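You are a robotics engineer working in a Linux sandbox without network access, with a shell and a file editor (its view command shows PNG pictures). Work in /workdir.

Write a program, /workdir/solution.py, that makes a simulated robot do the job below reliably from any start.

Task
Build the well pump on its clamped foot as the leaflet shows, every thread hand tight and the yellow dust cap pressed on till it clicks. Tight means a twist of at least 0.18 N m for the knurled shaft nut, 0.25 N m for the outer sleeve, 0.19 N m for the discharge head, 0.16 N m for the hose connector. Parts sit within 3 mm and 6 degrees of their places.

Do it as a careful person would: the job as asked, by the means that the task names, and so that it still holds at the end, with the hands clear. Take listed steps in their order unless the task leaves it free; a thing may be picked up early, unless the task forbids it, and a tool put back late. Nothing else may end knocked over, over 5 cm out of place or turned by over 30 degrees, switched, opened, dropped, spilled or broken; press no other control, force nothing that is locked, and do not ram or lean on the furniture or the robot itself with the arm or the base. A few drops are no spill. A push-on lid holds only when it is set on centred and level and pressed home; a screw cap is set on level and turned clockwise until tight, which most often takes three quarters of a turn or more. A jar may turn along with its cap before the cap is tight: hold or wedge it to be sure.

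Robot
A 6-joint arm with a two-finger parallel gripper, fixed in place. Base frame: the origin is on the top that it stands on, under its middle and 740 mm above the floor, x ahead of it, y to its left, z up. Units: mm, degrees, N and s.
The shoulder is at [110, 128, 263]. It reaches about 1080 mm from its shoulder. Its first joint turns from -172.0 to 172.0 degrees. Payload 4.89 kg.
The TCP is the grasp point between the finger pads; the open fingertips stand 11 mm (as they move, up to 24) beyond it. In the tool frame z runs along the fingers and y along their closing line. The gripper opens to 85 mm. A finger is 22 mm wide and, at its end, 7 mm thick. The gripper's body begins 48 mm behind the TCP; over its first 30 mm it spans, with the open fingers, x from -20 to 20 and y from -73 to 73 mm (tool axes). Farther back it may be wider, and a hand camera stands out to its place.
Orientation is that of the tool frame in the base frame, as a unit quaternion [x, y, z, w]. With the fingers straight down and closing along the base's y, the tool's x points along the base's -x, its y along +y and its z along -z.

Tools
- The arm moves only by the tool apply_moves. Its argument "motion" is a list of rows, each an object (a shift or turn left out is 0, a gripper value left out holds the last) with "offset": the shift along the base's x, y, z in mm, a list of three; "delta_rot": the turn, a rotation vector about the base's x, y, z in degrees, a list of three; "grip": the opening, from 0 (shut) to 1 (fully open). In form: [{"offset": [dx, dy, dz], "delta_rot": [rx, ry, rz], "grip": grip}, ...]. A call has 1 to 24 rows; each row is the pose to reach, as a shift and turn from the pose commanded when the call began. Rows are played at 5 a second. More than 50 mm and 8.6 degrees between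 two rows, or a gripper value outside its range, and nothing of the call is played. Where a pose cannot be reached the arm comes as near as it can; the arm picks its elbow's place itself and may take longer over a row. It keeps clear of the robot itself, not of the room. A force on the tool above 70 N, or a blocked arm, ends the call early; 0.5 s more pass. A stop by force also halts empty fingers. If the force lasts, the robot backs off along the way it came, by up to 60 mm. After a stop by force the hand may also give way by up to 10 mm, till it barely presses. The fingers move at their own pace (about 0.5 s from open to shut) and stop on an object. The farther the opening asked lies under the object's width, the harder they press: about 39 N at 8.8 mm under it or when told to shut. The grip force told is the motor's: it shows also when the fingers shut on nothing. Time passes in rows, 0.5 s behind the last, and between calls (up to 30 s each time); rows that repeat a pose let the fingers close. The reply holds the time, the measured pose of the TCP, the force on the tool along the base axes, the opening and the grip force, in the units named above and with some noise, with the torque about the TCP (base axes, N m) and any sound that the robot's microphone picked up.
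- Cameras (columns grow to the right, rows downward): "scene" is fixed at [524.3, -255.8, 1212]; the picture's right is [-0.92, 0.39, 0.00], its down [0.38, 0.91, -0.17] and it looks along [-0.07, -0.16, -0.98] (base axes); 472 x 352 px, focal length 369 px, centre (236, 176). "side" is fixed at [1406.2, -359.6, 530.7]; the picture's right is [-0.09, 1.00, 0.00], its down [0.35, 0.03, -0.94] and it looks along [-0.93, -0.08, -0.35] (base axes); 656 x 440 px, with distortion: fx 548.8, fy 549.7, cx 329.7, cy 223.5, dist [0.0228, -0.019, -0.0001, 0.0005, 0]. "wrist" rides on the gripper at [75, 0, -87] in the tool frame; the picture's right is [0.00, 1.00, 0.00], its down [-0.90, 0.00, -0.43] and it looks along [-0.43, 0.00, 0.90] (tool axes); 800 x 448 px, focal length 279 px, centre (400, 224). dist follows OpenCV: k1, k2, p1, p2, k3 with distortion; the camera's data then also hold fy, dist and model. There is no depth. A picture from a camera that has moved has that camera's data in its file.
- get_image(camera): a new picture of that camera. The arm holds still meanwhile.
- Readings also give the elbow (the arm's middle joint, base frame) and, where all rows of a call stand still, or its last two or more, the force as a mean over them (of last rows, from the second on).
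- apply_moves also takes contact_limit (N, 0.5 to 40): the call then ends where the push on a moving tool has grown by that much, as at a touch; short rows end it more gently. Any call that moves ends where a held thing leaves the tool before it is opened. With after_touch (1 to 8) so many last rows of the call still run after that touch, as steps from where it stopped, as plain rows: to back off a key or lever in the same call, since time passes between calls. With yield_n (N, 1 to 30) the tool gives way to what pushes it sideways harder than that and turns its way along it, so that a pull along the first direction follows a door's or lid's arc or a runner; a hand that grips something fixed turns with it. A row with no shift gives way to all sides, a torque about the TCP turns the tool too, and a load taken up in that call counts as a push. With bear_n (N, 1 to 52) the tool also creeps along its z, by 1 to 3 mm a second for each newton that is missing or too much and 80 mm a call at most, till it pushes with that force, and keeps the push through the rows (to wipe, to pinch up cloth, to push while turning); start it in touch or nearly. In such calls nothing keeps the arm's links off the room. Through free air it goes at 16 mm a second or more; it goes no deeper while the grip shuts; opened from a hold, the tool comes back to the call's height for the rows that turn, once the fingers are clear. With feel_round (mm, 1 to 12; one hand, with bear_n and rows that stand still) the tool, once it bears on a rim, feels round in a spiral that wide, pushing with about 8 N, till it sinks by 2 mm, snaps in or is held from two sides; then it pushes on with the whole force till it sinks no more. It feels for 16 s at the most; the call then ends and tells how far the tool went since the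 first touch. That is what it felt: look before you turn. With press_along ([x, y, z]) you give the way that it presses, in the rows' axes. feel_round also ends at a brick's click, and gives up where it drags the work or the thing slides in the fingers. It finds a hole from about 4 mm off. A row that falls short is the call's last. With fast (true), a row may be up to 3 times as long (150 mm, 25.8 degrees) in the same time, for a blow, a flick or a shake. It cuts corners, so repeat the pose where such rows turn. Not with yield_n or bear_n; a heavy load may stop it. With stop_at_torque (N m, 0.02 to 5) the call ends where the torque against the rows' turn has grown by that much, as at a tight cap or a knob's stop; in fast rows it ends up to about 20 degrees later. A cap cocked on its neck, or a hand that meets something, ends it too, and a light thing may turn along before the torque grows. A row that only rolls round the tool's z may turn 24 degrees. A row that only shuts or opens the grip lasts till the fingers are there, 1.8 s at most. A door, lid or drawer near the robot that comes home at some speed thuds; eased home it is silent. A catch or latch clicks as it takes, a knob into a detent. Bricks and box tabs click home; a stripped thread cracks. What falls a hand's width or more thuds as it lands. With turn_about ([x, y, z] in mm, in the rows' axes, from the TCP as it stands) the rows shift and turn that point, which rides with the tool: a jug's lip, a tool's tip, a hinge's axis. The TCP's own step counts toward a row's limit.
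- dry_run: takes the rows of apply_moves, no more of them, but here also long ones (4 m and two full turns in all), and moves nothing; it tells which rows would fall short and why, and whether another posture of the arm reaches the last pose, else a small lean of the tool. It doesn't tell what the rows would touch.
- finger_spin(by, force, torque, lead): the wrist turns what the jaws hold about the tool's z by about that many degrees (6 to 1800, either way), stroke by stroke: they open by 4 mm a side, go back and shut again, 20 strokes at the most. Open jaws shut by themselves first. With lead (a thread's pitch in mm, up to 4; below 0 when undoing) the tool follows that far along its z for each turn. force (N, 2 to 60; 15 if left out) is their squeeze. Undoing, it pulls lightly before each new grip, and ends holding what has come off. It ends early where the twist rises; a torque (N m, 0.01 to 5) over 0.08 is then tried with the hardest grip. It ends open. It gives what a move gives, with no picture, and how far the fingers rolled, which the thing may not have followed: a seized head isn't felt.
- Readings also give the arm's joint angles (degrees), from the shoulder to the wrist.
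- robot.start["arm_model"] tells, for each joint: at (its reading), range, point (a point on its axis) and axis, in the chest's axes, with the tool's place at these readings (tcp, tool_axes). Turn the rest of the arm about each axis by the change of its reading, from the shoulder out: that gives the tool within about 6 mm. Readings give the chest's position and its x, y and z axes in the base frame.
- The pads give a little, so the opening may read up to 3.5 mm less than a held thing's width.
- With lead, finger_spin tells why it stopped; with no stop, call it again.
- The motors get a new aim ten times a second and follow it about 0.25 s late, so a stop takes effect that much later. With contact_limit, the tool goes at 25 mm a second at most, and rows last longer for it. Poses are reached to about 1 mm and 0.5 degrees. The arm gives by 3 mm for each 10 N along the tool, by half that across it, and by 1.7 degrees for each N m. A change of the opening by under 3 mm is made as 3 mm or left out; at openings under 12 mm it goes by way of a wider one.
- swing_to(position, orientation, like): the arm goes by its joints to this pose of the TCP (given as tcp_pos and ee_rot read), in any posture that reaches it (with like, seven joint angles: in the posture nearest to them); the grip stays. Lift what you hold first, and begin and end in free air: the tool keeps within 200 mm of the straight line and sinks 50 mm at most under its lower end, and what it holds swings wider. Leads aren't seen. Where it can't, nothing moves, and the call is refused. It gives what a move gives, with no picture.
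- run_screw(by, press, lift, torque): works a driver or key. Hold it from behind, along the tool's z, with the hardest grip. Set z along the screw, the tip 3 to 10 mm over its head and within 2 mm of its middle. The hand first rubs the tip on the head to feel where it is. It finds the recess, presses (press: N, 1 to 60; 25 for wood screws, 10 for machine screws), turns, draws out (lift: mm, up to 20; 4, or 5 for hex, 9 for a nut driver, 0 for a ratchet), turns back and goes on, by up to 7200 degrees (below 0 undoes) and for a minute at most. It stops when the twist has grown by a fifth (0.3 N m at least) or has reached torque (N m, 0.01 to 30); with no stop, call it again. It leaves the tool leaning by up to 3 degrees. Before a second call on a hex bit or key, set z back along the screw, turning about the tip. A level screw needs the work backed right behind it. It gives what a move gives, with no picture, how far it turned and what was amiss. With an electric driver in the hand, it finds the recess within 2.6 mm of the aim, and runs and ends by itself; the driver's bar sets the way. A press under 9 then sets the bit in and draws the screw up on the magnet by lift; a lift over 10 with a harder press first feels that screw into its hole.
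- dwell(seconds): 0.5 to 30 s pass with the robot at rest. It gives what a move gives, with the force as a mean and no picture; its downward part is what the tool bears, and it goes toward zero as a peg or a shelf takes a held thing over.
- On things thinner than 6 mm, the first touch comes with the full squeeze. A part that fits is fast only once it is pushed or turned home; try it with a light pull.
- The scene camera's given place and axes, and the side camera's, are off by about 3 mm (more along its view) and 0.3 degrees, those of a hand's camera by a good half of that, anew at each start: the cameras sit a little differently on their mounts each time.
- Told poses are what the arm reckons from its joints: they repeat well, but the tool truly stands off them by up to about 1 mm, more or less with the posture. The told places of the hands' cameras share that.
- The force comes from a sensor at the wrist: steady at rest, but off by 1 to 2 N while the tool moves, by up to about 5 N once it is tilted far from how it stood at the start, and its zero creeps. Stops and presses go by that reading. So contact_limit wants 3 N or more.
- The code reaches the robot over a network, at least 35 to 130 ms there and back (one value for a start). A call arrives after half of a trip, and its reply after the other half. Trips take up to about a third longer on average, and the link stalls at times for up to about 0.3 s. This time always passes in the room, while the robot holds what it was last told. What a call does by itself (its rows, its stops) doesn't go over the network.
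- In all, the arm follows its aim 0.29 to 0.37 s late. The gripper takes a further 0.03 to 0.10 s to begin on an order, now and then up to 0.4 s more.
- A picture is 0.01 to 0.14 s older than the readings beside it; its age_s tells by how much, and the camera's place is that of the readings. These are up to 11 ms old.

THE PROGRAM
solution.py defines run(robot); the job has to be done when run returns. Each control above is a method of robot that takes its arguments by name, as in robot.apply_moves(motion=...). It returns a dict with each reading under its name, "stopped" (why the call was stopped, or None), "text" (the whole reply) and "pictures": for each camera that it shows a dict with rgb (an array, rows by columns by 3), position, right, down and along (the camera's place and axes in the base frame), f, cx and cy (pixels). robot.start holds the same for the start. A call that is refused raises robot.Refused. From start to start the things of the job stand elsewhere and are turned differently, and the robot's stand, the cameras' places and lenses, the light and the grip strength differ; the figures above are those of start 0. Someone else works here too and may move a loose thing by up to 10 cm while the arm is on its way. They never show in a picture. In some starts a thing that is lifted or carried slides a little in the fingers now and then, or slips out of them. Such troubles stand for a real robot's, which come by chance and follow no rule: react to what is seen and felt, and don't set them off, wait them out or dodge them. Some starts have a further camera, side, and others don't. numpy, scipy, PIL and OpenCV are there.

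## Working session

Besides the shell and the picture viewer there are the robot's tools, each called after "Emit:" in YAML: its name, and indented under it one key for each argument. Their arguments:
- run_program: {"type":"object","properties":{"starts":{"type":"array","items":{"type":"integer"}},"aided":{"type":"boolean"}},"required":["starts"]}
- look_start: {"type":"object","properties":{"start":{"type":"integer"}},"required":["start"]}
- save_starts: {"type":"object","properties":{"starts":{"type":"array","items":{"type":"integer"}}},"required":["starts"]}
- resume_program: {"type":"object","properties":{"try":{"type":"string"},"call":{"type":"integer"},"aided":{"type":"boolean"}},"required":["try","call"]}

Start 0 reads:
t: 0.0
tcp_pos: [611.2, -72.5, 365.1]
ee_rot: [0.0, 1.0, 0.0, 0.0]
contact_force: [0.0, 0.0, 0.0]
ft_torque: [0.0, 0.0, 0.0]
finger_gap: 85.1
finger_force: 0.0
joint angles: [-21.5, 7.4, 0.0, 93.9, 101.4, 90.0, -21.4]
elbow: [114.2, -14.1, 684.0]
chest position: [-0.1, 0.3, 263.1]
chest axes: [[1.0, 0.0, 0.0], [0.0, 1.0, 0.0], [0.0, 0.0, 1.0]]
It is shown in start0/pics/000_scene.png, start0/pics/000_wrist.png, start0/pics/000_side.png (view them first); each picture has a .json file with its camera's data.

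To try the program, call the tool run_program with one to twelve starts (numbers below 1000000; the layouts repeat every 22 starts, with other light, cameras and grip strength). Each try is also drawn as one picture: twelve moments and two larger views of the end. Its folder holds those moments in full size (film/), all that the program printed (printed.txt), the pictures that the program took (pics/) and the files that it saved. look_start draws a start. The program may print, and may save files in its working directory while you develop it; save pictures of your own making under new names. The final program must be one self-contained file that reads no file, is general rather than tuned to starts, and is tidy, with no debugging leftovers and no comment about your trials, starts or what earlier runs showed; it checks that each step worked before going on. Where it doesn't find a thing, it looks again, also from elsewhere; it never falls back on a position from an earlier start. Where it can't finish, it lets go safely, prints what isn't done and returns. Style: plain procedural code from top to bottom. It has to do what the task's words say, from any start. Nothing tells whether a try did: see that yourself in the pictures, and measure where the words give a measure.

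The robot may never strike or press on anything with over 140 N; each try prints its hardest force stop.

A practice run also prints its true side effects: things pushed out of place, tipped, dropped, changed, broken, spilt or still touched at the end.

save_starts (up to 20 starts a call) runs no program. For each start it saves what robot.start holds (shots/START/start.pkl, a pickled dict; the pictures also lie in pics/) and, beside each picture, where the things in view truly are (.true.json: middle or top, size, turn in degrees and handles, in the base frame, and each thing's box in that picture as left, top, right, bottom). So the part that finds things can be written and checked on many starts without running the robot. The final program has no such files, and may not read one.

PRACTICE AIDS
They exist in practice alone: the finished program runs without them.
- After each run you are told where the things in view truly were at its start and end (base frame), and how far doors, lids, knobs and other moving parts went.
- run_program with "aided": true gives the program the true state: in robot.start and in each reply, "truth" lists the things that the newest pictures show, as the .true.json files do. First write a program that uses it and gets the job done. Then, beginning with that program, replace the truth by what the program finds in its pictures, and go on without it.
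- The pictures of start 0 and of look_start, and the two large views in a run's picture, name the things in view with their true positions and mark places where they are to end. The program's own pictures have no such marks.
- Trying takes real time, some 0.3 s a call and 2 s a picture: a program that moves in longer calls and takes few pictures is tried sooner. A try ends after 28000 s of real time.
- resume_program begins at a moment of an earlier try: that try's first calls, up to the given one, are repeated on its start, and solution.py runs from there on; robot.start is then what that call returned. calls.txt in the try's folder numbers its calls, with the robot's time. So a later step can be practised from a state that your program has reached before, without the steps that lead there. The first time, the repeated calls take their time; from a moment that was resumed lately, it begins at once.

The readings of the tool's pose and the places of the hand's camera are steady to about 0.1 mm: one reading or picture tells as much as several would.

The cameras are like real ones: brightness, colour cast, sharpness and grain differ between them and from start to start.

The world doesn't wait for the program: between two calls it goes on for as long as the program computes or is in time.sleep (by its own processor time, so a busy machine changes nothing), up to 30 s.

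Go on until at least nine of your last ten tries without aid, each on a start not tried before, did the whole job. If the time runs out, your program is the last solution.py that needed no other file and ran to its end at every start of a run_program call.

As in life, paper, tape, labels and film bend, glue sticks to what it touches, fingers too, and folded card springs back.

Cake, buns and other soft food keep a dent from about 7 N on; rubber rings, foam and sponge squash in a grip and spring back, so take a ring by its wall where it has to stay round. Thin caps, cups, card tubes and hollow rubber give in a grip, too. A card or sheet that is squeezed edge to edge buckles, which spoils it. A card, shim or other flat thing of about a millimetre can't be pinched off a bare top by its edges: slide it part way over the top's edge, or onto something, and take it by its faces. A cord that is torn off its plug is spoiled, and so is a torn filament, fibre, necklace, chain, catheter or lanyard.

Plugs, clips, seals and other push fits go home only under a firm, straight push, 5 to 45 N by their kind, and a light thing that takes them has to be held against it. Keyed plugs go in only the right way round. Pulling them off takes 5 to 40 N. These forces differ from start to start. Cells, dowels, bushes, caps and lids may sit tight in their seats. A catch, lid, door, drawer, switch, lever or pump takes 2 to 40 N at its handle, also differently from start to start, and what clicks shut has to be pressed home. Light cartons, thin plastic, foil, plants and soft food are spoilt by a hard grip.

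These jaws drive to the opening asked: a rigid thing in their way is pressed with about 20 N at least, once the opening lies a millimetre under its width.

```bash
cd /workdir; ls -laR . | head -50; for f in start0/pics/*.json; do echo $f; cat $f; echo; done; nproc; free -g; python3 -V; pip list 2>/dev/null
```

```text
.:
total 16
drwxr-xr-x  4 agent agent 4096 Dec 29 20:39 .
drwxr-xr-x 22 root  root  4096 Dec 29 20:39 ..
drwxr-xr-x  2 agent agent 4096 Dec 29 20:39 pics
drwxr-xr-x  3 agent agent 4096 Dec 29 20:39 start0

./pics:
total 8
drwxr-xr-x 2 agent agent 4096 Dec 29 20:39 .
drwxr-xr-x 4 agent agent 4096 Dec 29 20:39 ..

./start0:
total 12
drwxr-xr-x 3 agent agent 4096 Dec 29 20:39 .
drwxr-xr-x 4 agent agent 4096 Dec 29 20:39 ..
drwxr-xr-x 2 agent agent 4096 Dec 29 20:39 pics

./start0/pics:
total 1228
drwxr-xr-x 2 agent agent   4096 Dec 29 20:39 .
drwxr-xr-x 3 agent agent   4096 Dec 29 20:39 ..
-rw-r--r-- 1 agent agent    197 Jan  1  1970 000_scene.json
-rw-r--r-- 1 agent agent 253234 Jan  1  1970 000_scene.png
-rw-r--r-- 1 agent agent    273 Jan  1  1970 000_side.json
-rw-r--r-- 1 agent agent 493414 Jan  1  1970 000_side.png
-rw-r--r-- 1 agent agent    189 Jan  1  1970 000_wrist.json
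-rw-r--r-- 1 agent agent 485418 Jan  1  1970 000_wrist.png
start0/pics/000_scene.json
{"position": [524.3, -255.8, 1212.0], "right": [-0.9206, 0.3904, 0.0], "down": [0.3845, 0.9065, -0.1743], "along": [-0.0681, -0.1605, -0.9847], "f": 369.0, "cx": 236.0, "cy": 176.0, "age_s": 0.097}
start0/pics/000_side.json
{"position": [1406.2, -359.6, 530.7], "right": [-0.0898, 0.996, 0.0], "down": [0.3457, 0.0312, -0.9378], "along": [-0.934, -0.0842, -0.3471], "f": 548.8, "cx": 329.7, "cy": 223.5, "fy": 549.7, "dist": [0.0228, -0.019, -0.0001, 0.0005, 0], "model": "radial", "age_s": 0.091}
start0/pics/000_wrist.json
{"position": [535.5, -73.1, 450.6], "right": [0.0012, 1.0, -0.001], "down": [0.9029, -0.0008, 0.43], "along": [0.43, -0.0014, -0.9029], "f": 279.1, "cx": 400.0, "cy": 224.0, "age_s": 0.083}
2
               total        used        free      shared  buff/cache   available
Mem:               3           0           3           0           0           3
Swap:              0           0           0
Python 3.13.15
```

View /workdir/start0/pics/000_scene.png

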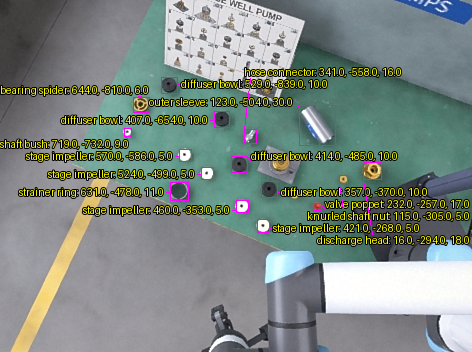

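View /workdir/start0/pics/000_wrist.png

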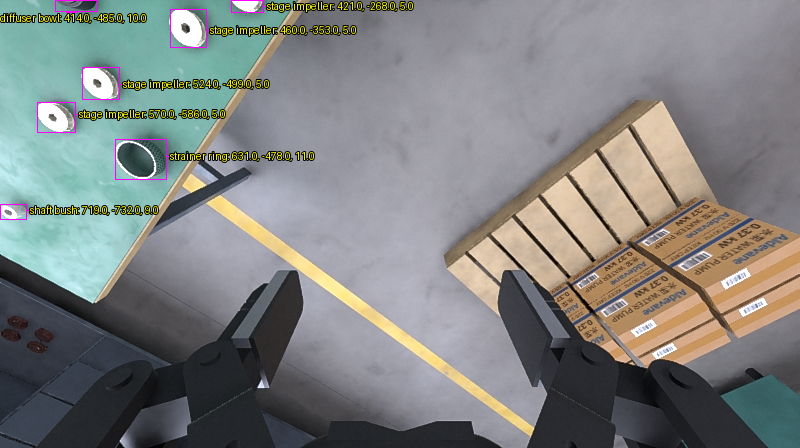

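View /workdir/start0/pics/000_side.png

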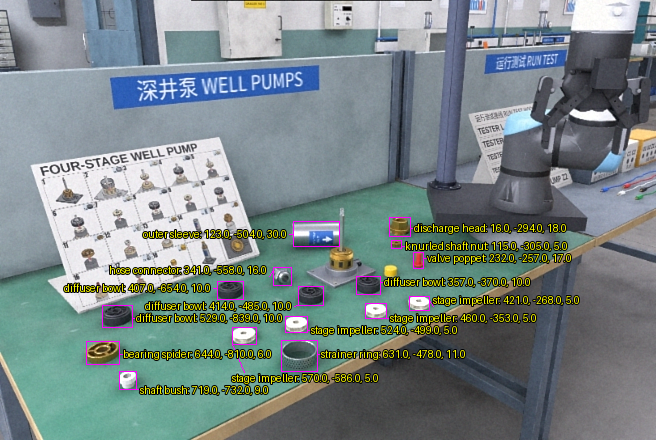

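Emit:
save_starts:
  starts: [0,1,2,3,4,5,6,7,8,9,10,11,12,13,14,15,16,17,18,19]

```text
shots/0: start.pkl, pics/000_scene.true.json, pics/000_wrist.true.json, pics/000_side.true.json
shots/1: start.pkl, pics/000_scene.true.json, pics/000_wrist.true.json, pics/000_side.true.json
shots/2: start.pkl, pics/000_scene.true.json, pics/000_wrist.true.json, pics/000_side.true.json
shots/3: start.pkl, pics/000_scene.true.json, pics/000_wrist.true.json, pics/000_side.true.json
shots/4: start.pkl, pics/000_scene.true.json, pics/000_wrist.true.json, pics/000_side.true.json
shots/5: start.pkl, pics/000_scene.true.json, pics/000_wrist.true.json, pics/000_side.true.json
shots/6: start.pkl, pics/000_scene.true.json, pics/000_wrist.true.json, pics/000_side.true.json
shots/7: start.pkl, pics/000_scene.true.json, pics/000_wrist.true.json, pics/000_side.true.json
shots/8: start.pkl, pics/000_scene.true.json, pics/000_wrist.true.json, pics/000_side.true.json
shots/9: start.pkl, pics/000_scene.true.json, pics/000_wrist.true.json, pics/000_side.true.json
shots/10: start.pkl, pics/000_scene.true.json, pics/000_wrist.true.json, pics/000_side.true.json
shots/11: start.pkl, pics/000_scene.true.json, pics/000_wrist.true.json, pics/000_side.true.json
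shots/12: start.pkl, pics/000_scene.true.json, pics/000_wrist.true.json, pics/000_side.true.json
shots/13: start.pkl, pics/000_scene.true.json, pics/000_wrist.true.json, pics/000_side.true.json
shots/14: start.pkl, pics/000_scene.true.json, pics/000_wrist.true.json, pics/000_side.true.json
shots/15: start.pkl, pics/000_scene.true.json, pics/000_wrist.true.json, pics/000_side.true.json
shots/16: start.pkl, pics/000_scene.true.json, pics/000_wrist.true.json, pics/000_side.true.json
shots/17: start.pkl, pics/000_scene.true.json, pics/000_wrist.true.json, pics/000_side.true.json
shots/18: start.pkl, pics/000_scene.true.json, pics/000_wrist.true.json, pics/000_side.true.json
shots/19: start.pkl, pics/000_scene.true.json, pics/000_wrist.true.json, pics/000_side.true.json
```

```bash
cd /workdir; ls -R shots | head -40; python3 -c "
import numpy, scipy, cv2, PIL; print(numpy.__version__, scipy.__version__, cv2.__version__, PIL.__version__)"; python3 -c "import matplotlib; print(matplotlib.__version__)"; python3 -c "import torch"; python3 -c "import sklearn"; which gcc g++ cc
```

```text
shots:
0
1
10
11
12
13
14
15
16
17
18
19
2
3
4
5
6
7
8
9

shots/0:
pics
start.pkl

shots/0/pics:
000_scene.json
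000_scene.png
000_scene.true.json
000_side.json
000_side.png
000_side.true.json
000_wrist.json
000_wrist.png
000_wrist.true.json

shots/1:
pics
start.pkl
2.3.5 1.16.1 4.12.0 12.3.0Traceback (most recent call last):
  File "<string>", line 1, in <module>
    import matplotlib; print(matplotlib.__version__)
    ^^^^^^^^^^^^^^^^^
ModuleNotFoundError: No module named 'matplotlib'
Traceback (most recent call last):
  File "<string>", line 1, in <module>
    import torch
ModuleNotFoundError: No module named 'torch'
Traceback (most recent call last):
  File "<string>", line 1, in <module>
    import sklearn
ModuleNotFoundError: No module named 'sklearn'
which: no gcc in (/usr/local/sbin:/usr/local/bin:/usr/sbin:/usr/bin:/sbin:/bin)
which: no g++ in (/usr/local/sbin:/usr/local/bin:/usr/sbin:/usr/bin:/sbin:/bin)
which: no cc in (/usr/local/sbin:/usr/local/bin:/usr/sbin:/usr/bin:/sbin:/bin)
```

Emit:
save_starts:
  starts: [20,21,22,23,24,25,26,27,28,29,30,31,32,33,34,35,36,37,38,39]

```text
shots/20: start.pkl, pics/000_scene.true.json, pics/000_wrist.true.json, pics/000_side.true.json
shots/21: start.pkl, pics/000_scene.true.json, pics/000_wrist.true.json, pics/000_side.true.json
shots/22: start.pkl, pics/000_scene.true.json, pics/000_wrist.true.json, pics/000_side.true.json
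shots/23: start.pkl, pics/000_scene.true.json, pics/000_wrist.true.json, pics/000_side.true.json
shots/24: start.pkl, pics/000_scene.true.json, pics/000_wrist.true.json, pics/000_side.true.json
shots/25: start.pkl, pics/000_scene.true.json, pics/000_wrist.true.json, pics/000_side.true.json
shots/26: start.pkl, pics/000_scene.true.json, pics/000_wrist.true.json, pics/000_side.true.json
shots/27: start.pkl, pics/000_scene.true.json, pics/000_wrist.true.json, pics/000_side.true.json
shots/28: start.pkl, pics/000_scene.true.json, pics/000_wrist.true.json, pics/000_side.true.json
shots/29: start.pkl, pics/000_scene.true.json, pics/000_wrist.true.json, pics/000_side.true.json
shots/30: start.pkl, pics/000_scene.true.json, pics/000_wrist.true.json, pics/000_side.true.json
shots/31: start.pkl, pics/000_scene.true.json, pics/000_wrist.true.json, pics/000_side.true.json
shots/32: start.pkl, pics/000_scene.true.json, pics/000_wrist.true.json, pics/000_side.true.json
shots/33: start.pkl, pics/000_scene.true.json, pics/000_wrist.true.json, pics/000_side.true.json
shots/34: start.pkl, pics/000_scene.true.json, pics/000_wrist.true.json, pics/000_side.true.json
shots/35: start.pkl, pics/000_scene.true.json, pics/000_wrist.true.json, pics/000_side.true.json
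shots/36: start.pkl, pics/000_scene.true.json, pics/000_wrist.true.json, pics/000_side.true.json
shots/37: start.pkl, pics/000_scene.true.json, pics/000_wrist.true.json, pics/000_side.true.json
shots/38: start.pkl, pics/000_scene.true.json, pics/000_wrist.true.json, pics/000_side.true.json
shots/39: start.pkl, pics/000_scene.true.json, pics/000_wrist.true.json, pics/000_side.true.json
```

```bash
cd /workdir; cat shots/0/pics/000_scene.true.json; echo; python3 -c "
import pickle
s=pickle.load(open('shots/0/start.pkl','rb'))
for k,v in s.items():
    if k=='pictures':
        for c,p in v.items(): print(c,{a:(b.shape if a=='rgb' else b) for a,b in p.items()})
    else: print(k,v)
"
```

```text
{"time_s": 0.0, "things": [{"name": "strainer ring", "centre": [631.0, -478.0, 11.0], "size": [58.0, 58.0, 22.0], "yaw": -64.0, "tilt": 0, "foot_top_z": [0.0, 22.0], "box": [170, 182, 188, 200]}, {"name": "stage impeller", "centre": [460.0, -353.0, 5.0], "size": [40.0, 40.0, 10.0], "yaw": -10.0, "tilt": 0, "foot_top_z": [0.0, 11.0], "box": [236, 200, 248, 212]}, {"name": "diffuser bowl", "centre": [414.0, -485.0, 10.0], "size": [51.0, 51.0, 20.0], "yaw": 84.0, "tilt": 0, "foot_top_z": [0.0, 20.0], "box": [231, 156, 247, 172]}, {"name": "stage impeller", "centre": [421.0, -268.0, 5.0], "size": [40.0, 40.0, 10.0], "yaw": 22.0, "tilt": 0, "foot_top_z": [0.0, 11.0], "box": [257, 219, 269, 232]}, {"name": "diffuser bowl", "centre": [357.0, -370.0, 10.0], "size": [51.0, 51.0, 20.0], "yaw": 25.0, "tilt": 0, "foot_top_z": [0.0, 20.0], "box": [261, 181, 277, 197]}, {"name": "stage impeller", "centre": [524.0, -499.0, 5.0], "size": [40.0, 40.0, 10.0], "yaw": -146.0, "tilt": 0, "foot_top_z": [0.0, 11.0], "box": [201, 167, 213, 179]}, {"name": "diffuser bowl", "centre": [407.0, -654.0, 10.0],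 "size": [51.0, 51.0, 20.0], "yaw": -60.0, "tilt": 0, "foot_top_z": [0.0, 20.0], "box": [214, 111, 229, 127]}, {"name": "stage impeller", "centre": [570.0, -586.0, 5.0], "size": [40.0, 40.0, 10.0], "yaw": 144.0, "tilt": 0, "foot_top_z": [0.0, 11.0], "box": [179, 149, 191, 161]}, {"name": "diffuser bowl", "centre": [529.0, -839.0, 10.0], "size": [51.0, 51.0, 20.0], "yaw": 61.0, "tilt": 0, "foot_top_z": [0.0, 20.0], "box": [161, 77, 177, 93]}, {"name": "bearing spider", "centre": [644.0, -810.0, 6.0], "size": [51.0, 51.0, 12.0], "yaw": 80.0, "tilt": 0, "foot_top_z": [0.0, 12.0], "box": [133, 97, 149, 112]}, {"name": "shaft bush", "centre": [719.0, -732.0, 9.0], "size": [24.0, 24.0, 18.0], "yaw": 76.0, "tilt": 0, "foot_top_z": [0.0, 18.0], "box": [124, 128, 131, 136]}, {"name": "valve poppet", "centre": [232.0, -257.0, 17.0], "size": [24.0, 24.0, 33.0], "yaw": -82.0, "tilt": 0, "foot_top_z": [0.0, 33.0], "box": [313, 203, 321, 210]}, {"name": "knurled shaft nut", "centre": [115.0, -305.0, 5.0], "size": [26.0, 26.0, 10.0], "yaw": -1.0, "tilt": 0, "foot_top_z": [0.0, 10.0], "box": [339, 175, 347, 183]}, {"name": "outer sleeve", "centre": [123.0, -504.0, 30.0], "size": [60.0, 60.0, 124.0], "yaw": -168.0, "tilt": 90, "foot_top_z": [-6.0, 65.0], "box": [299, 105, 335, 145]}, {"name": "discharge head", "centre": [16.0, -294.0, 18.0], "size": [58.0, 58.0, 35.0], "yaw": 171.0, "tilt": 0, "foot_top_z": [0.0, 35.0], "box": [363, 162, 381, 179]}, {"name": "hose connector", "centre": [341.0, -558.0, 16.0], "size": [37.0, 32.0, 43.0], "yaw": -56.0, "tilt": 90, "foot_top_z": [0.0, 32.0], "box": [244, 129, 256, 143]}]}
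stopped None
text t: 0.0
tcp_pos: [611.2, -72.5, 365.1]
ee_rot: [0.0, 1.0, 0.0, 0.0]
contact_force: [0.0, 0.0, 0.0]
ft_torque: [0.0, 0.0, 0.0]
finger_gap: 85.1
finger_force: 0.0
joint angles: [-21.5, 7.4, 0.0, 93.9, 101.4, 90.0, -21.4]
elbow: [114.2, -14.1, 684.0]
chest position: [-0.1, 0.3, 263.1]
chest axes: [[1.0, 0.0, 0.0], [0.0, 1.0, 0.0], [0.0, 0.0, 1.0]]
t 0.0
tcp_pos [611.2, -72.5, 365.1]
ee_rot [0.0, 1.0, 0.0, 0.0]
contact_force [0.0, 0.0, 0.0]
ft_torque [0.0, 0.0, 0.0]
finger_gap 85.1
finger_force 0.0
joint angles [-21.5, 7.4, 0.0, 93.9, 101.4, 90.0, -21.4]
elbow [114.2, -14.1, 684.0]
chest position [-0.1, 0.3, 263.1]
chest axes [[1.0, 0.0, 0.0], [0.0, 1.0, 0.0], [0.0, 0.0, 1.0]]
scene {'position': array([ 524.3, -255.8, 1212. ]), 'right': array([-0.9206,  0.3904,  0.    ]), 'down': array([ 0.3845,  0.9065, -0.1743]), 'along': array([-0.0681, -0.1605, -0.9847]), 'f': 369.0, 'cx': 236.0, 'cy': 176.0, 'age_s': 0.097, 'rgb': (352, 472, 3)}
wrist {'position': array([535.5, -73.1, 450.6]), 'right': array([ 0.0012,  1.    , -0.001 ]), 'down': array([ 9.029e-01, -8.000e-04,  4.300e-01]), 'along': array([ 0.43  , -0.0014, -0.9029]), 'f': 279.1, 'cx': 400.0, 'cy': 224.0, 'age_s': 0.083, 'rgb': (448, 800, 3)}
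side {'position': array([1406.2, -359.6,  530.7]), 'right': array([-0.0898,  0.996 ,  0.    ]), 'down': array([ 0.3457,  0.0312, -0.9378]), 'along': array([-0.934 , -0.0842, -0.3471]), 'f': 548.8, 'cx': 329.7, 'cy': 223.5, 'fy': 549.7, 'dist': array([ 0.0228, -0.019 , -0.0001,  0.0005,  0.    ]), 'model': 'radial', 'age_s': 0.091, 'rgb': (440, 656, 3)}
arm_model {'at': [-21.45, 7.45, 0.0, 93.93, 101.4, 90.01, -21.42], 'range': [[-170.0, 170.0], [-95.0, 112.0], [0.0, 0.0], [2.0, 164.0], [-66.0, 273.0], [-170.0, 170.0], [-175.0, 175.0]], 'point': [[60.0, 0.0, 0.0], [110.5, 128.4, 0.0], [110.5, 128.4, 0.0], [113.8, -13.6, 421.5], [471.5, -154.2, 344.1], [518.0, -36.0, 344.1], [611.1, -72.6, 244.2]], 'axis': [[0.0, 0.0, 1.0], [0.3657, 0.9307, 0.0], [0.0, 0.0, 0.0], [0.3657, 0.9307, 0.0], [-0.3657, -0.9307, 0.0], [-0.9307, 0.3657, -0.0004], [0.0003, -0.0003, -1.0]], 'slides': [False, False, False, False, False, False, False], 'tcp': [611.1, -72.6, 102.1], 'tool_axes': [[-1.0, 0.0006, -0.0003], [0.0006, 1.0, -0.0003], [0.0003, -0.0003, -1.0]]}
```

```bash
cd /workdir; mkdir -p tmp; python3 -c "
import cv2, numpy as np
for cam,n,cols in (('scene',22,4),):
    ims=[cv2.imread(f'shots/{i}/pics/000_{cam}.png') for i in range(24)]
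    for k in range(2):
        sub=ims[k*12:k*12+12]
        m=np.vstack([np.hstack(sub[r*4:r*4+4]) for r in range(3)])
        cv2.imwrite(f'tmp/{cam}_{k}.png',m)
im=cv2.imread('shots/0/pics/000_side.png')
cv2.imwrite('tmp/side0.png',cv2.resize(im[120:400,20:460],None,fx=4,fy=4,interpolation=cv2.INTER_CUBIC))
"
```

```text
(no output)
```

View /workdir/tmp/scene_0.png

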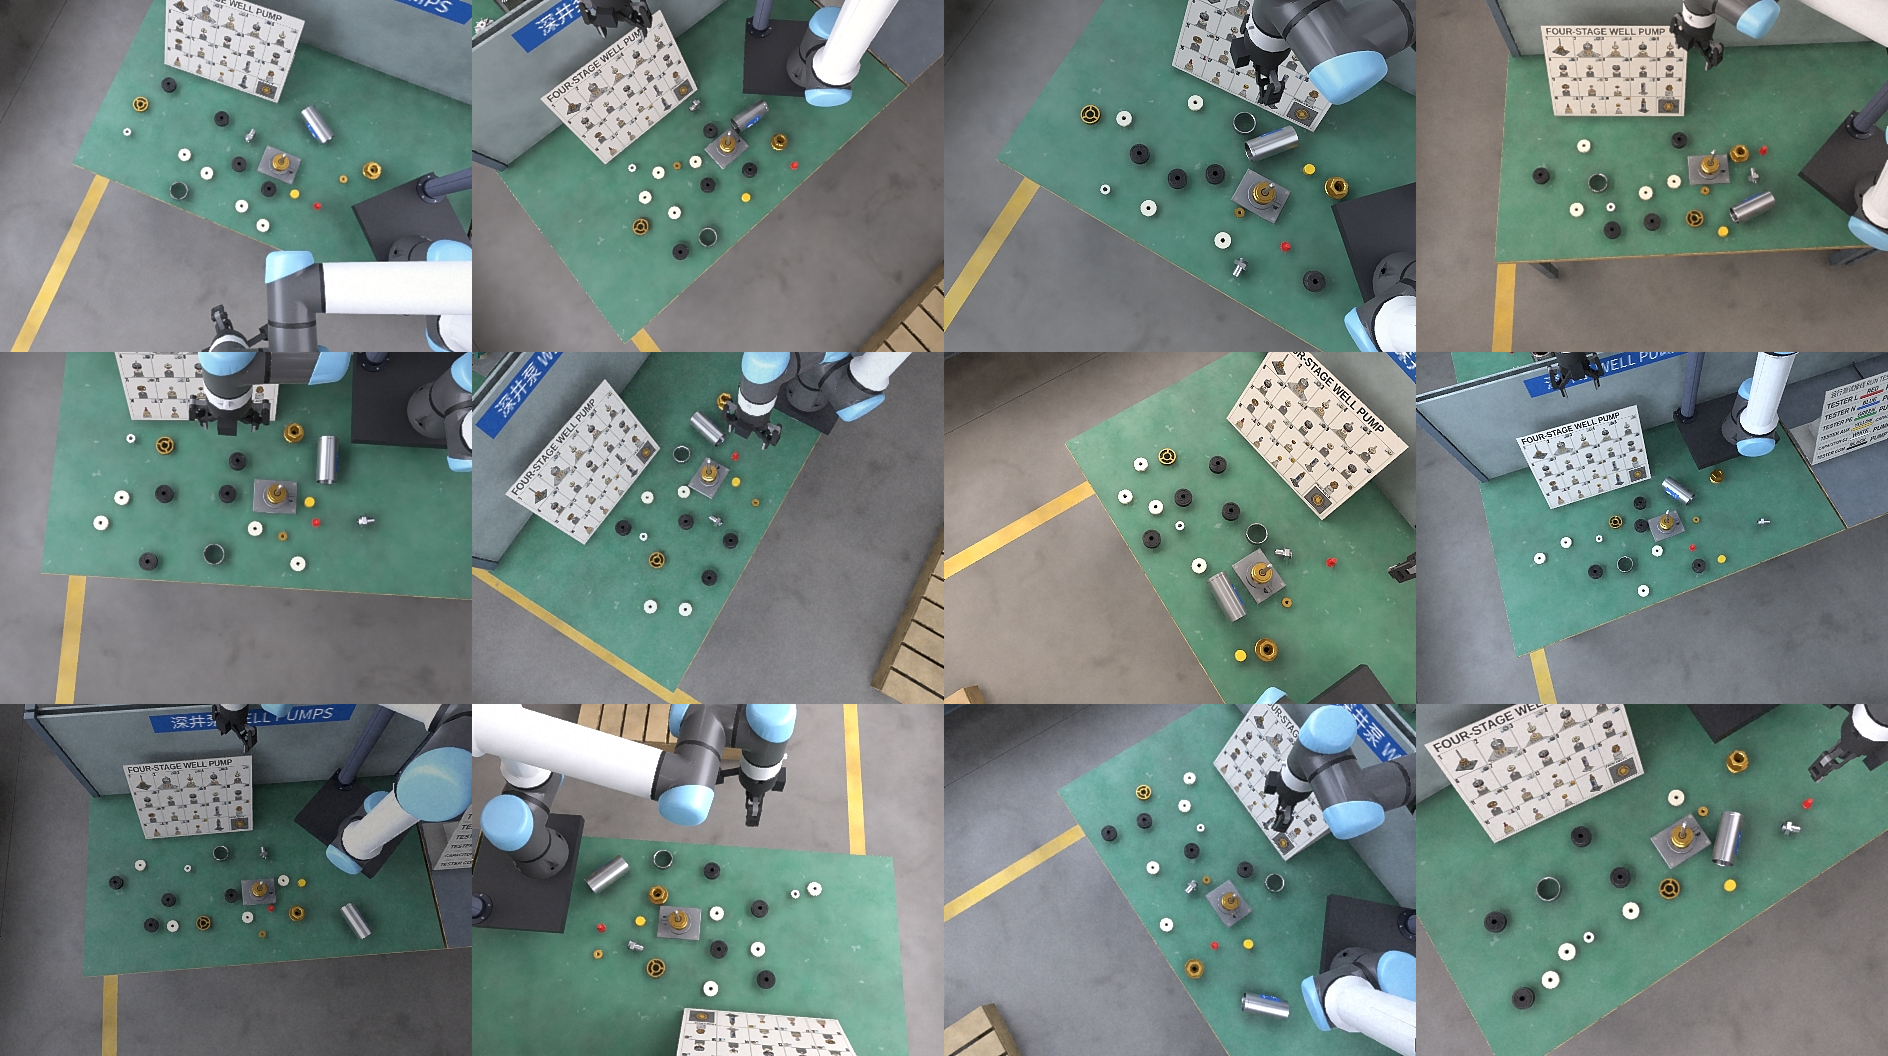

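View /workdir/tmp/side0.png

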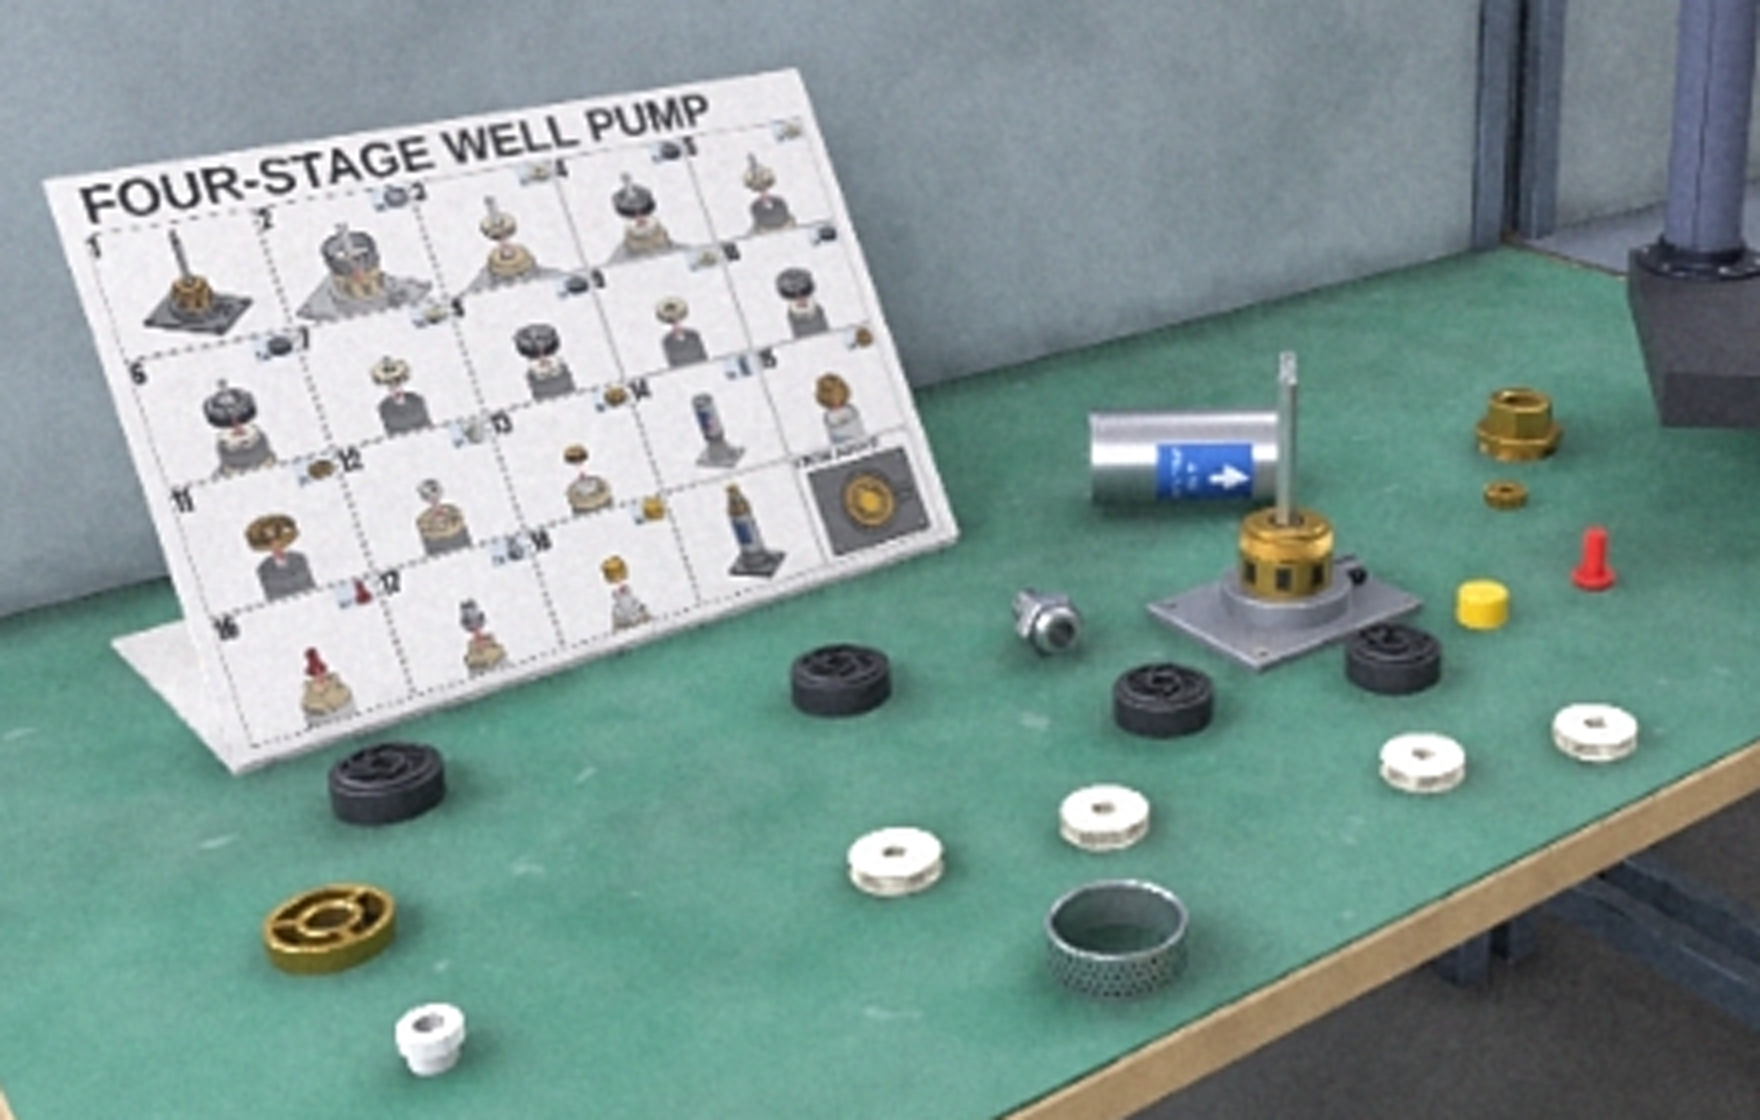

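```bash
cd /workdir; cat > tmp/tab.py <<'E'
import json,pickle,numpy as np,collections
for i in range(40):
    s=pickle.load(open(f'shots/{i}/start.pkl','rb'))
    th={}
    for c in ('scene','side','wrist'):
        try: t=json.load(open(f'shots/{i}/pics/000_{c}.true.json'))['things']
        except Exception as e: continue
        for x in t: th[(x['name'],tuple(x['centre']))]=x
    print(i,list(s['pictures']),s['tcp_pos'],s['ee_rot'],len(th),[ (k,p['rgb'].shape[:2],round(p['f']),p.get('model')) for k,p in s['pictures'].items()], s['pictures']['scene']['position'])
    if i<22:
      print('    ',[(x['name'][-6:],x['centre'][:2],x['yaw'],x['tilt']) for x in th.values() if x['tilt']!=0])
E
python3 tmp/tab.py; python3 - <<'E'
import json,collections
d=collections.defaultdict(set)
for i in range(40):
    for c in ('scene','side','wrist'):
        try: t=json.load(open(f'/workdir/shots/{i}/pics/000_{c}.true.json'))['things']
        except Exception as e: continue
        for x in t: d[x['name']].add((tuple(x['size']),x['tilt'],x['centre'][2],tuple(x.keys())))
for k,v in d.items(): print(k,[a[:3] for a in v])
E
```

```text
0 ['scene', 'wrist', 'side'] [611.2, -72.5, 365.1] [0.0, 1.0, 0.0, 0.0] 16 [('scene', (352, 472), 369, None), ('wrist', (448, 800), 279, None), ('side', (440, 656), 549, 'radial')] [ 524.3 -255.8 1212. ]
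     [('sleeve', [123.0, -504.0], -168.0, 90), ('nector', [341.0, -558.0], -56.0, 90)]
1 ['scene', 'wrist', 'side'] [195.3, -525.5, 408.1] [0.0, 1.0, 0.0, 0.0] 16 [('scene', (352, 472), 317, None), ('wrist', (448, 800), 279, None), ('side', (440, 656), 467, 'radial')] [ 672.5 -296.9 1053.8]
     [('sleeve', [213.0, -182.0], -51.0, 90), ('nector', [183.0, -377.0], 51.0, 90)]
2 ['scene', 'wrist', 'side'] [318.5, -459.8, 376.6] [0.0, 1.0, 0.0, 0.0] 16 [('scene', (352, 472), 431, None), ('wrist', (448, 800), 279, None), ('side', (440, 656), 473, 'radial')] [ 535.7 -164.7 1095.6]
     [('sleeve', [231.0, -409.0], -174.0, 90), ('nector', [397.0, -132.0], 135.0, 90)]
3 ['scene', 'wrist', 'side'] [228.9, -584.5, 401.1] [0.0, 1.0, 0.0, 0.0] 16 [('scene', (352, 472), 484, None), ('wrist', (448, 800), 279, None), ('side', (440, 656), 587, 'radial')] [ 805.9 -196.5 1408.3]
     [('sleeve', [304.0, -254.0], 158.0, 90), ('nector', [216.0, -314.0], -44.0, 90)]
4 ['scene', 'wrist', 'side'] [241.5, -540.7, 389.8] [0.0, 1.0, 0.0, 0.0] 16 [('scene', (352, 472), 397, None), ('wrist', (448, 800), 279, None), ('side', (440, 656), 510, 'radial')] [ 528.7 -517.3 1127.8]
     [('sleeve', [192.0, -270.0], -1.0, 90), ('nector', [357.0, -152.0], -170.0, 90)]
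5 ['scene', 'wrist', 'side'] [433.2, -51.8, 348.3] [0.0, 1.0, 0.0, -0.001] 16 [('scene', (352, 472), 347, None), ('wrist', (448, 800), 279, None), ('side', (440, 656), 500, 'radial')] [ 840.2   78.4 1131.4]
     [('sleeve', [315.0, -240.0], 75.0, 90), ('nector', [582.0, -51.0], -4.0, 90)]
6 ['scene', 'wrist', 'side'] [321.8, -305.8, 382.8] [-0.001, 1.0, -0.003, -0.003] 16 [('scene', (352, 472), 395, None), ('wrist', (448, 800), 279, None), ('side', (440, 656), 492, 'radial')] [ 423.5  127.7 1077.8]
     [('sleeve', [459.0, -41.0], 176.0, 90), ('nector', [474.0, -240.0], 139.0, 90)]
7 ['scene', 'wrist', 'side'] [-45.8, -557.8, 420.1] [0.0, 1.0, 0.0, 0.0] 16 [('scene', (352, 472), 307, None), ('wrist', (448, 800), 279, None), ('side', (440, 656), 553, 'radial')] [ 662.3 -608.6 1120.1]
     [('sleeve', [189.0, -317.0], -151.0, 90), ('nector', [425.0, -56.0], 160.0, 90)]
8 ['scene', 'wrist', 'side'] [204.6, -460.4, 372.7] [0.0, 1.0, 0.0, -0.001] 16 [('scene', (352, 472), 320, None), ('wrist', (448, 800), 279, None), ('side', (440, 656), 526, 'radial')] [ 678.5  -41.6 1174.7]
     [('sleeve', [292.0, 183.0], 71.0, 90), ('nector', [303.0, -230.0], -41.0, 90)]
9 ['scene', 'wrist', 'side'] [625.0, 54.3, 369.2] [0.0, 1.0, 0.0, 0.001] 16 [('scene', (352, 472), 388, None), ('wrist', (448, 800), 279, None), ('side', (440, 656), 508, 'radial')] [ 552.6 -375.7 1127.9]
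     [('sleeve', [235.0, -24.0], 44.0, 90), ('nector', [344.0, -232.0], 76.0, 90)]
10 ['scene', 'wrist', 'side'] [391.6, -317.5, 373.3] [0.0, 1.0, 0.001, -0.001] 16 [('scene', (352, 472), 360, None), ('wrist', (448, 800), 279, None), ('side', (440, 656), 503, 'radial')] [ 548.6   59.6 1133.1]
     [('sleeve', [282.0, 134.0], 179.0, 90), ('nector', [557.0, -175.0], 150.0, 90)]
11 ['scene', 'wrist', 'side'] [404.0, -172.6, 375.8] [0.001, 1.0, 0.0, 0.0] 16 [('scene', (352, 472), 476, None), ('wrist', (448, 800), 279, None), ('side', (440, 656), 511, 'radial')] [ 528.3 -648.7 1160.6]
     [('sleeve', [363.0, -315.0], -47.0, 90), ('nector', [424.0, -162.0], 135.0, 90)]
12 ['scene', 'wrist', 'side'] [59.8, -432.8, 361.5] [0.0, 1.0, 0.0, 0.0] 16 [('scene', (352, 472), 422, None), ('wrist', (448, 800), 279, None), ('side', (440, 656), 542, 'radial')] [ 389.3 -810.3 1076.9]
     [('sleeve', [-69.0, -364.0], -168.0, 90), ('nector', [3.0, -541.0], -167.0, 90)]
13 ['scene', 'wrist', 'side'] [343.5, -421.2, 357.8] [0.002, 1.0, 0.0, -0.001] 16 [('scene', (352, 472), 484, None), ('wrist', (448, 800), 279, None), ('side', (440, 656), 587, 'radial')] [ 441.5 -739.2 1498.9]
     [('sleeve', [467.0, -324.0], 78.0, 90), ('nector', [231.0, -496.0], -26.0, 90)]
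14 ['scene', 'wrist', 'side'] [354.7, -260.0, 395.9] [0.0, 1.0, 0.0, 0.0] 16 [('scene', (352, 472), 413, None), ('wrist', (448, 800), 279, None), ('side', (440, 656), 461, 'radial')] [ 637.7 -502.2 1154.5]
     [('sleeve', [242.0, -221.0], -77.0, 90), ('nector', [393.0, -115.0], -83.0, 90)]
15 ['scene', 'wrist', 'side'] [500.4, -52.5, 345.8] [-0.001, 1.0, -0.001, 0.0] 16 [('scene', (352, 472), 484, None), ('wrist', (448, 800), 279, None), ('side', (440, 656), 582, 'radial')] [ 994.  -117.5 1490.7]
     [('sleeve', [258.0, -188.0], 164.0, 90), ('nector', [395.0, -280.0], 17.0, 90)]
16 ['scene', 'wrist', 'side'] [411.8, -258.8, 359.3] [0.001, 1.0, 0.0, 0.0] 16 [('scene', (352, 472), 484, None), ('wrist', (448, 800), 279, None), ('side', (440, 656), 487, 'radial')] [ 676.9 -761.  1441.1]
     [('sleeve', [326.0, -406.0], 3.0, 90), ('nector', [502.0, -334.0], -38.0, 90)]
17 ['scene', 'wrist', 'side'] [402.9, -158.6, 423.4] [0.001, 1.0, -0.001, 0.001] 16 [('scene', (352, 472), 484, None), ('wrist', (448, 800), 279, None), ('side', (440, 656), 472, 'radial')] [ 637.2  216.5 1096.6]
     [('sleeve', [416.0, -84.0], 85.0, 90), ('nector', [300.0, -165.0], -38.0, 90)]
18 ['scene', 'wrist', 'side'] [392.6, -418.1, 358.2] [0.0, 1.0, 0.0, -0.001] 16 [('scene', (352, 472), 426, None), ('wrist', (448, 800), 279, None), ('side', (440, 656), 580, 'radial')] [ 617.3 -232.7 1105.9]
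     [('sleeve', [202.0, -370.0], -133.0, 90), ('nector', [524.0, -374.0], -64.0, 90)]
19 ['scene', 'wrist', 'side'] [164.3, -412.7, 345.3] [0.0, 1.0, 0.0, 0.0] 16 [('scene', (352, 472), 424, None), ('wrist', (448, 800), 279, None), ('side', (440, 656), 477, 'radial')] [ 717.9  -27.7 1102.8]
     [('sleeve', [543.0, -66.0], -165.0, 90), ('nector', [363.0, -125.0], -153.0, 90)]
20 ['scene', 'wrist', 'side'] [296.0, -315.7, 392.3] [0.0, 1.0, 0.0, 0.0] 16 [('scene', (352, 472), 388, None), ('wrist', (448, 800), 279, None), ('side', (440, 656), 531, 'radial')] [ 634.8 -625.8 1120.6]
     [('sleeve', [469.0, -247.0], 69.0, 90), ('nector', [381.0, -580.0], -158.0, 90)]
21 ['scene', 'wrist', 'side'] [460.8, -283.7, 399.2] [0.0, 1.0, 0.0, 0.0] 16 [('scene', (352, 472), 479, None), ('wrist', (448, 800), 279, None), ('side', (440, 656), 479, 'radial')] [ 550.8  164.  1141.5]
     [('sleeve', [452.0, -251.0], 41.0, 90), ('nector', [480.0, -34.0], -113.0, 90)]
22 ['scene', 'wrist', 'side'] [168.5, -558.0, 385.9] [0.0, 1.0, 0.001, 0.0] 16 [('scene', (352, 472), 390, None), ('wrist', (448, 800), 279, None), ('side', (440, 656), 538, 'radial')] [ 659.9 -166.8 1163.8]
23 ['scene', 'wrist', 'side'] [487.9, -78.4, 353.6] [-0.002, 1.0, 0.0, 0.0] 16 [('scene', (352, 472), 343, None), ('wrist', (448, 800), 279, None), ('side', (440, 656), 475, 'radial')] [ 600.  -232.  1088.6]
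24 ['scene', 'wrist', 'side'] [549.9, -25.8, 425.8] [0.0, 1.0, 0.0, 0.001] 16 [('scene', (352, 472), 476, None), ('wrist', (448, 800), 279, None), ('side', (440, 656), 484, 'radial')] [ 600.9 -264.3 1115.7]
25 ['scene', 'wrist', 'side'] [613.7, -57.8, 416.7] [0.0, 1.0, 0.0, 0.0] 16 [('scene', (352, 472), 375, None), ('wrist', (448, 800), 279, None), ('side', (440, 656), 587, 'radial')] [ 850.9 -421.1 1090.3]
26 ['scene', 'wrist', 'side'] [254.7, -436.3, 336.9] [0.0, 1.0, -0.001, -0.001] 16 [('scene', (352, 472), 426, None), ('wrist', (448, 800), 279, None), ('side', (440, 656), 459, 'radial')] [ 744.6 -627.1 1062.8]
27 ['scene', 'wrist', 'side'] [562.4, -47.4, 385.5] [-0.001, 1.0, 0.0, -0.001] 16 [('scene', (352, 472), 484, None), ('wrist', (448, 800), 279, None), ('side', (440, 656), 533, 'radial')] [ 688.6  361.8 1461.8]
28 ['scene', 'wrist', 'side'] [573.4, 148.0, 385.9] [0.001, 1.0, -0.001, 0.0] 16 [('scene', (352, 472), 315, None), ('wrist', (448, 800), 279, None), ('side', (440, 656), 493, 'radial')] [ 770.3  116.7 1083.3]
29 ['scene', 'wrist', 'side'] [3.3, -559.5, 427.2] [0.0, 1.0, 0.001, -0.001] 16 [('scene', (352, 472), 343, None), ('wrist', (448, 800), 279, None), ('side', (440, 656), 436, 'radial')] [ 618.8 -197.2 1112.5]
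30 ['scene', 'wrist', 'side'] [579.2, -40.2, 432.2] [0.001, 1.0, 0.001, 0.001] 16 [('scene', (352, 472), 483, None), ('wrist', (448, 800), 279, None), ('side', (440, 656), 567, 'radial')] [ 931.  -201.5 1138.7]
31 ['scene', 'wrist', 'side'] [611.6, -112.6, 340.1] [0.0, 1.0, 0.0, 0.0] 16 [('scene', (352, 472), 484, None), ('wrist', (448, 800), 279, None), ('side', (440, 656), 587, 'radial')] [ 585.8  391.1 1460.1]
32 ['scene', 'wrist', 'side'] [614.0, 1.3, 427.4] [0.001, 1.0, 0.0, 0.0] 16 [('scene', (352, 472), 388, None), ('wrist', (448, 800), 279, None), ('side', (440, 656), 587, 'radial')] [ 767.9 -148.1 1123.6]
33 ['scene', 'wrist', 'side'] [9.7, -459.4, 442.0] [0.001, 1.0, 0.0, 0.0] 16 [('scene', (352, 472), 359, None), ('wrist', (448, 800), 279, None), ('side', (440, 656), 462, 'radial')] [ 526.3 -664.9 1159.5]
34 ['scene', 'wrist', 'side'] [-52.3, -558.1, 344.3] [0.0, 1.0, 0.0, 0.0] 16 [('scene', (352, 472), 375, None), ('wrist', (448, 800), 279, None), ('side', (440, 656), 506, 'radial')] [ 225.3 -393.1 1134.3]
35 ['scene', 'wrist', 'side'] [-187.0, -752.2, 443.2] [0.0, 1.0, 0.001, 0.0] 16 [('scene', (352, 472), 409, None), ('wrist', (448, 800), 279, None), ('side', (440, 656), 587, 'radial')] [ -21.5 -668.9 1171.9]
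36 ['scene', 'wrist', 'side'] [-201.5, -748.9, 379.1] [0.001, 1.0, 0.0, 0.0] 16 [('scene', (352, 472), 481, None), ('wrist', (448, 800), 279, None), ('side', (440, 656), 587, 'radial')] [   6.  -629.1 1249.4]
37 ['scene', 'wrist', 'side'] [432.0, -3.0, 411.8] [0.0, 1.0, 0.001, -0.001] 16 [('scene', (352, 472), 437, None), ('wrist', (448, 800), 279, None), ('side', (440, 656), 587, 'radial')] [ 755.3   23.7 1149.3]
38 ['scene', 'wrist', 'side'] [207.4, -528.3, 439.3] [0.001, 1.0, 0.001, 0.0] 16 [('scene', (352, 472), 364, None), ('wrist', (448, 800), 279, None), ('side', (440, 656), 587, 'radial')] [ 657.4 -568.1 1118.9]
39 ['scene', 'wrist', 'side'] [483.0, 211.9, 360.3] [0.0, 1.0, 0.0, 0.0] 16 [('scene', (352, 472), 480, None), ('wrist', (448, 800), 279, None), ('side', (440, 656), 451, 'radial')] [ 664.3  172.5 1107.8]
strainer ring [((58.0, 58.0, 22.0), 0, 11.0), ((58.0, 58.0, 22.0), 0, 11.0)]
stage impeller [((40.0, 40.0, 10.0), 0, 5.0), ((40.0, 40.0, 10.0), 0, 5.0)]
diffuser bowl [((51.0, 51.0, 20.0), 0, 10.0), ((51.0, 51.0, 20.0), 0, 10.0)]
bearing spider [((51.0, 51.0, 12.0), 0, 6.0), ((51.0, 51.0, 12.0), 0, 6.0)]
shaft bush [((24.0, 24.0, 18.0), 0, 9.0), ((24.0, 24.0, 18.0), 0, 9.0)]
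valve poppet [((24.0, 24.0, 33.0), 0, 16.0), ((24.0, 24.0, 33.0), 0, 16.0), ((24.0, 24.0, 33.0), 0, 17.0), ((24.0, 24.0, 33.0), 0, 17.0)]
knurled shaft nut [((26.0, 26.0, 10.0), 0, 5.0), ((26.0, 26.0, 10.0), 0, 5.0)]
outer sleeve [((60.0, 60.0, 124.0), 90, 29.0), ((60.0, 60.0, 124.0), 90, 29.0), ((60.0, 60.0, 124.0), 90, 30.0), ((60.0, 60.0, 124.0), 90, 30.0)]
discharge head [((58.0, 58.0, 35.0), 0, 17.0), ((58.0, 58.0, 35.0), 0, 17.0), ((58.0, 58.0, 35.0), 0, 18.0), ((58.0, 58.0, 35.0), 0, 18.0)]
hose connector [((37.0, 32.0, 43.0), 90, 16.0), ((37.0, 32.0, 43.0), 90, 16.0)]
```

Emit:
look_start:
  start: 4

```text
t: 0.0
tcp_pos: [241.5, -540.7, 389.8]
ee_rot: [0.0, 1.0, 0.0, 0.0]
contact_force: [0.0, 0.0, 0.0]
ft_torque: [0.0, 0.0, 0.0]
finger_gap: 85.3
finger_force: 0.1
joint angles: [-85.0, 8.9, 0.0, 88.5, 97.4, 90.0, -85.0]
elbow: [72.9, -64.9, 682.9]
chest position: [0.2, 0.5, 263.0]
chest axes: [[1.0, -0.0002, 0.0], [0.0002, 1.0, 0.0], [0.0, 0.0, 1.0]]
pictures: runs/003_start4/pics/000_scene.png, runs/003_start4/pics/000_wrist.png, runs/003_start4/pics/000_side.png
```

View /workdir/runs/003_start4/pics/000_wrist.png

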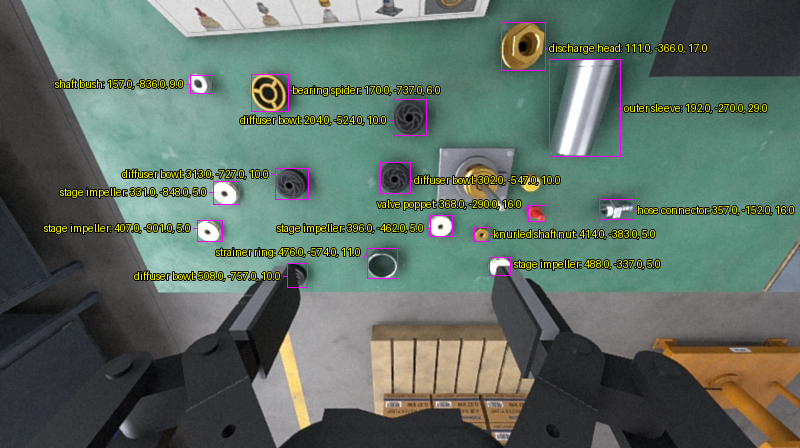

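View /workdir/runs/003_start4/pics/000_side.png

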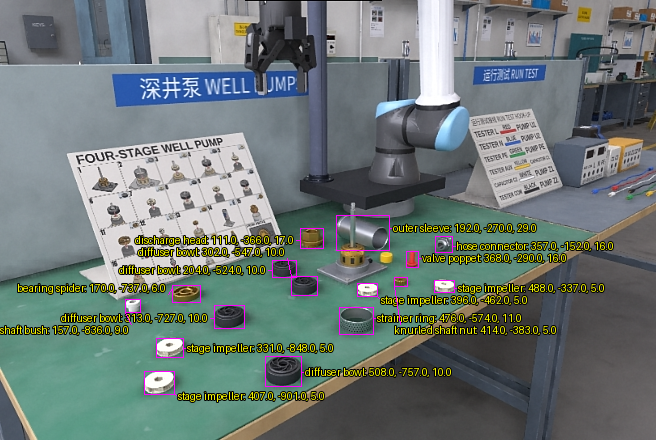

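```bash
cd /workdir; ls runs/003_start4 runs/003_start4/pics; cat runs/003_start4/pics/*.true.json | head -c 1500; python3 -c "
import cv2, numpy as np
ims=[cv2.imread(f'shots/{i}/pics/000_scene.png') for i in range(12,36)]
m=np.vstack([np.hstack(ims[r*4:r*4+4]) for r in range(3)])
cv2.imwrite('tmp/scene_1.png',m)
"
```

```text
runs/003_start4:
pics

runs/003_start4/pics:
000_scene.json
000_scene.png
000_side.json
000_side.png
000_wrist.json
000_wrist.pngcat: 'runs/003_start4/pics/*.true.json': No such file or directory
```

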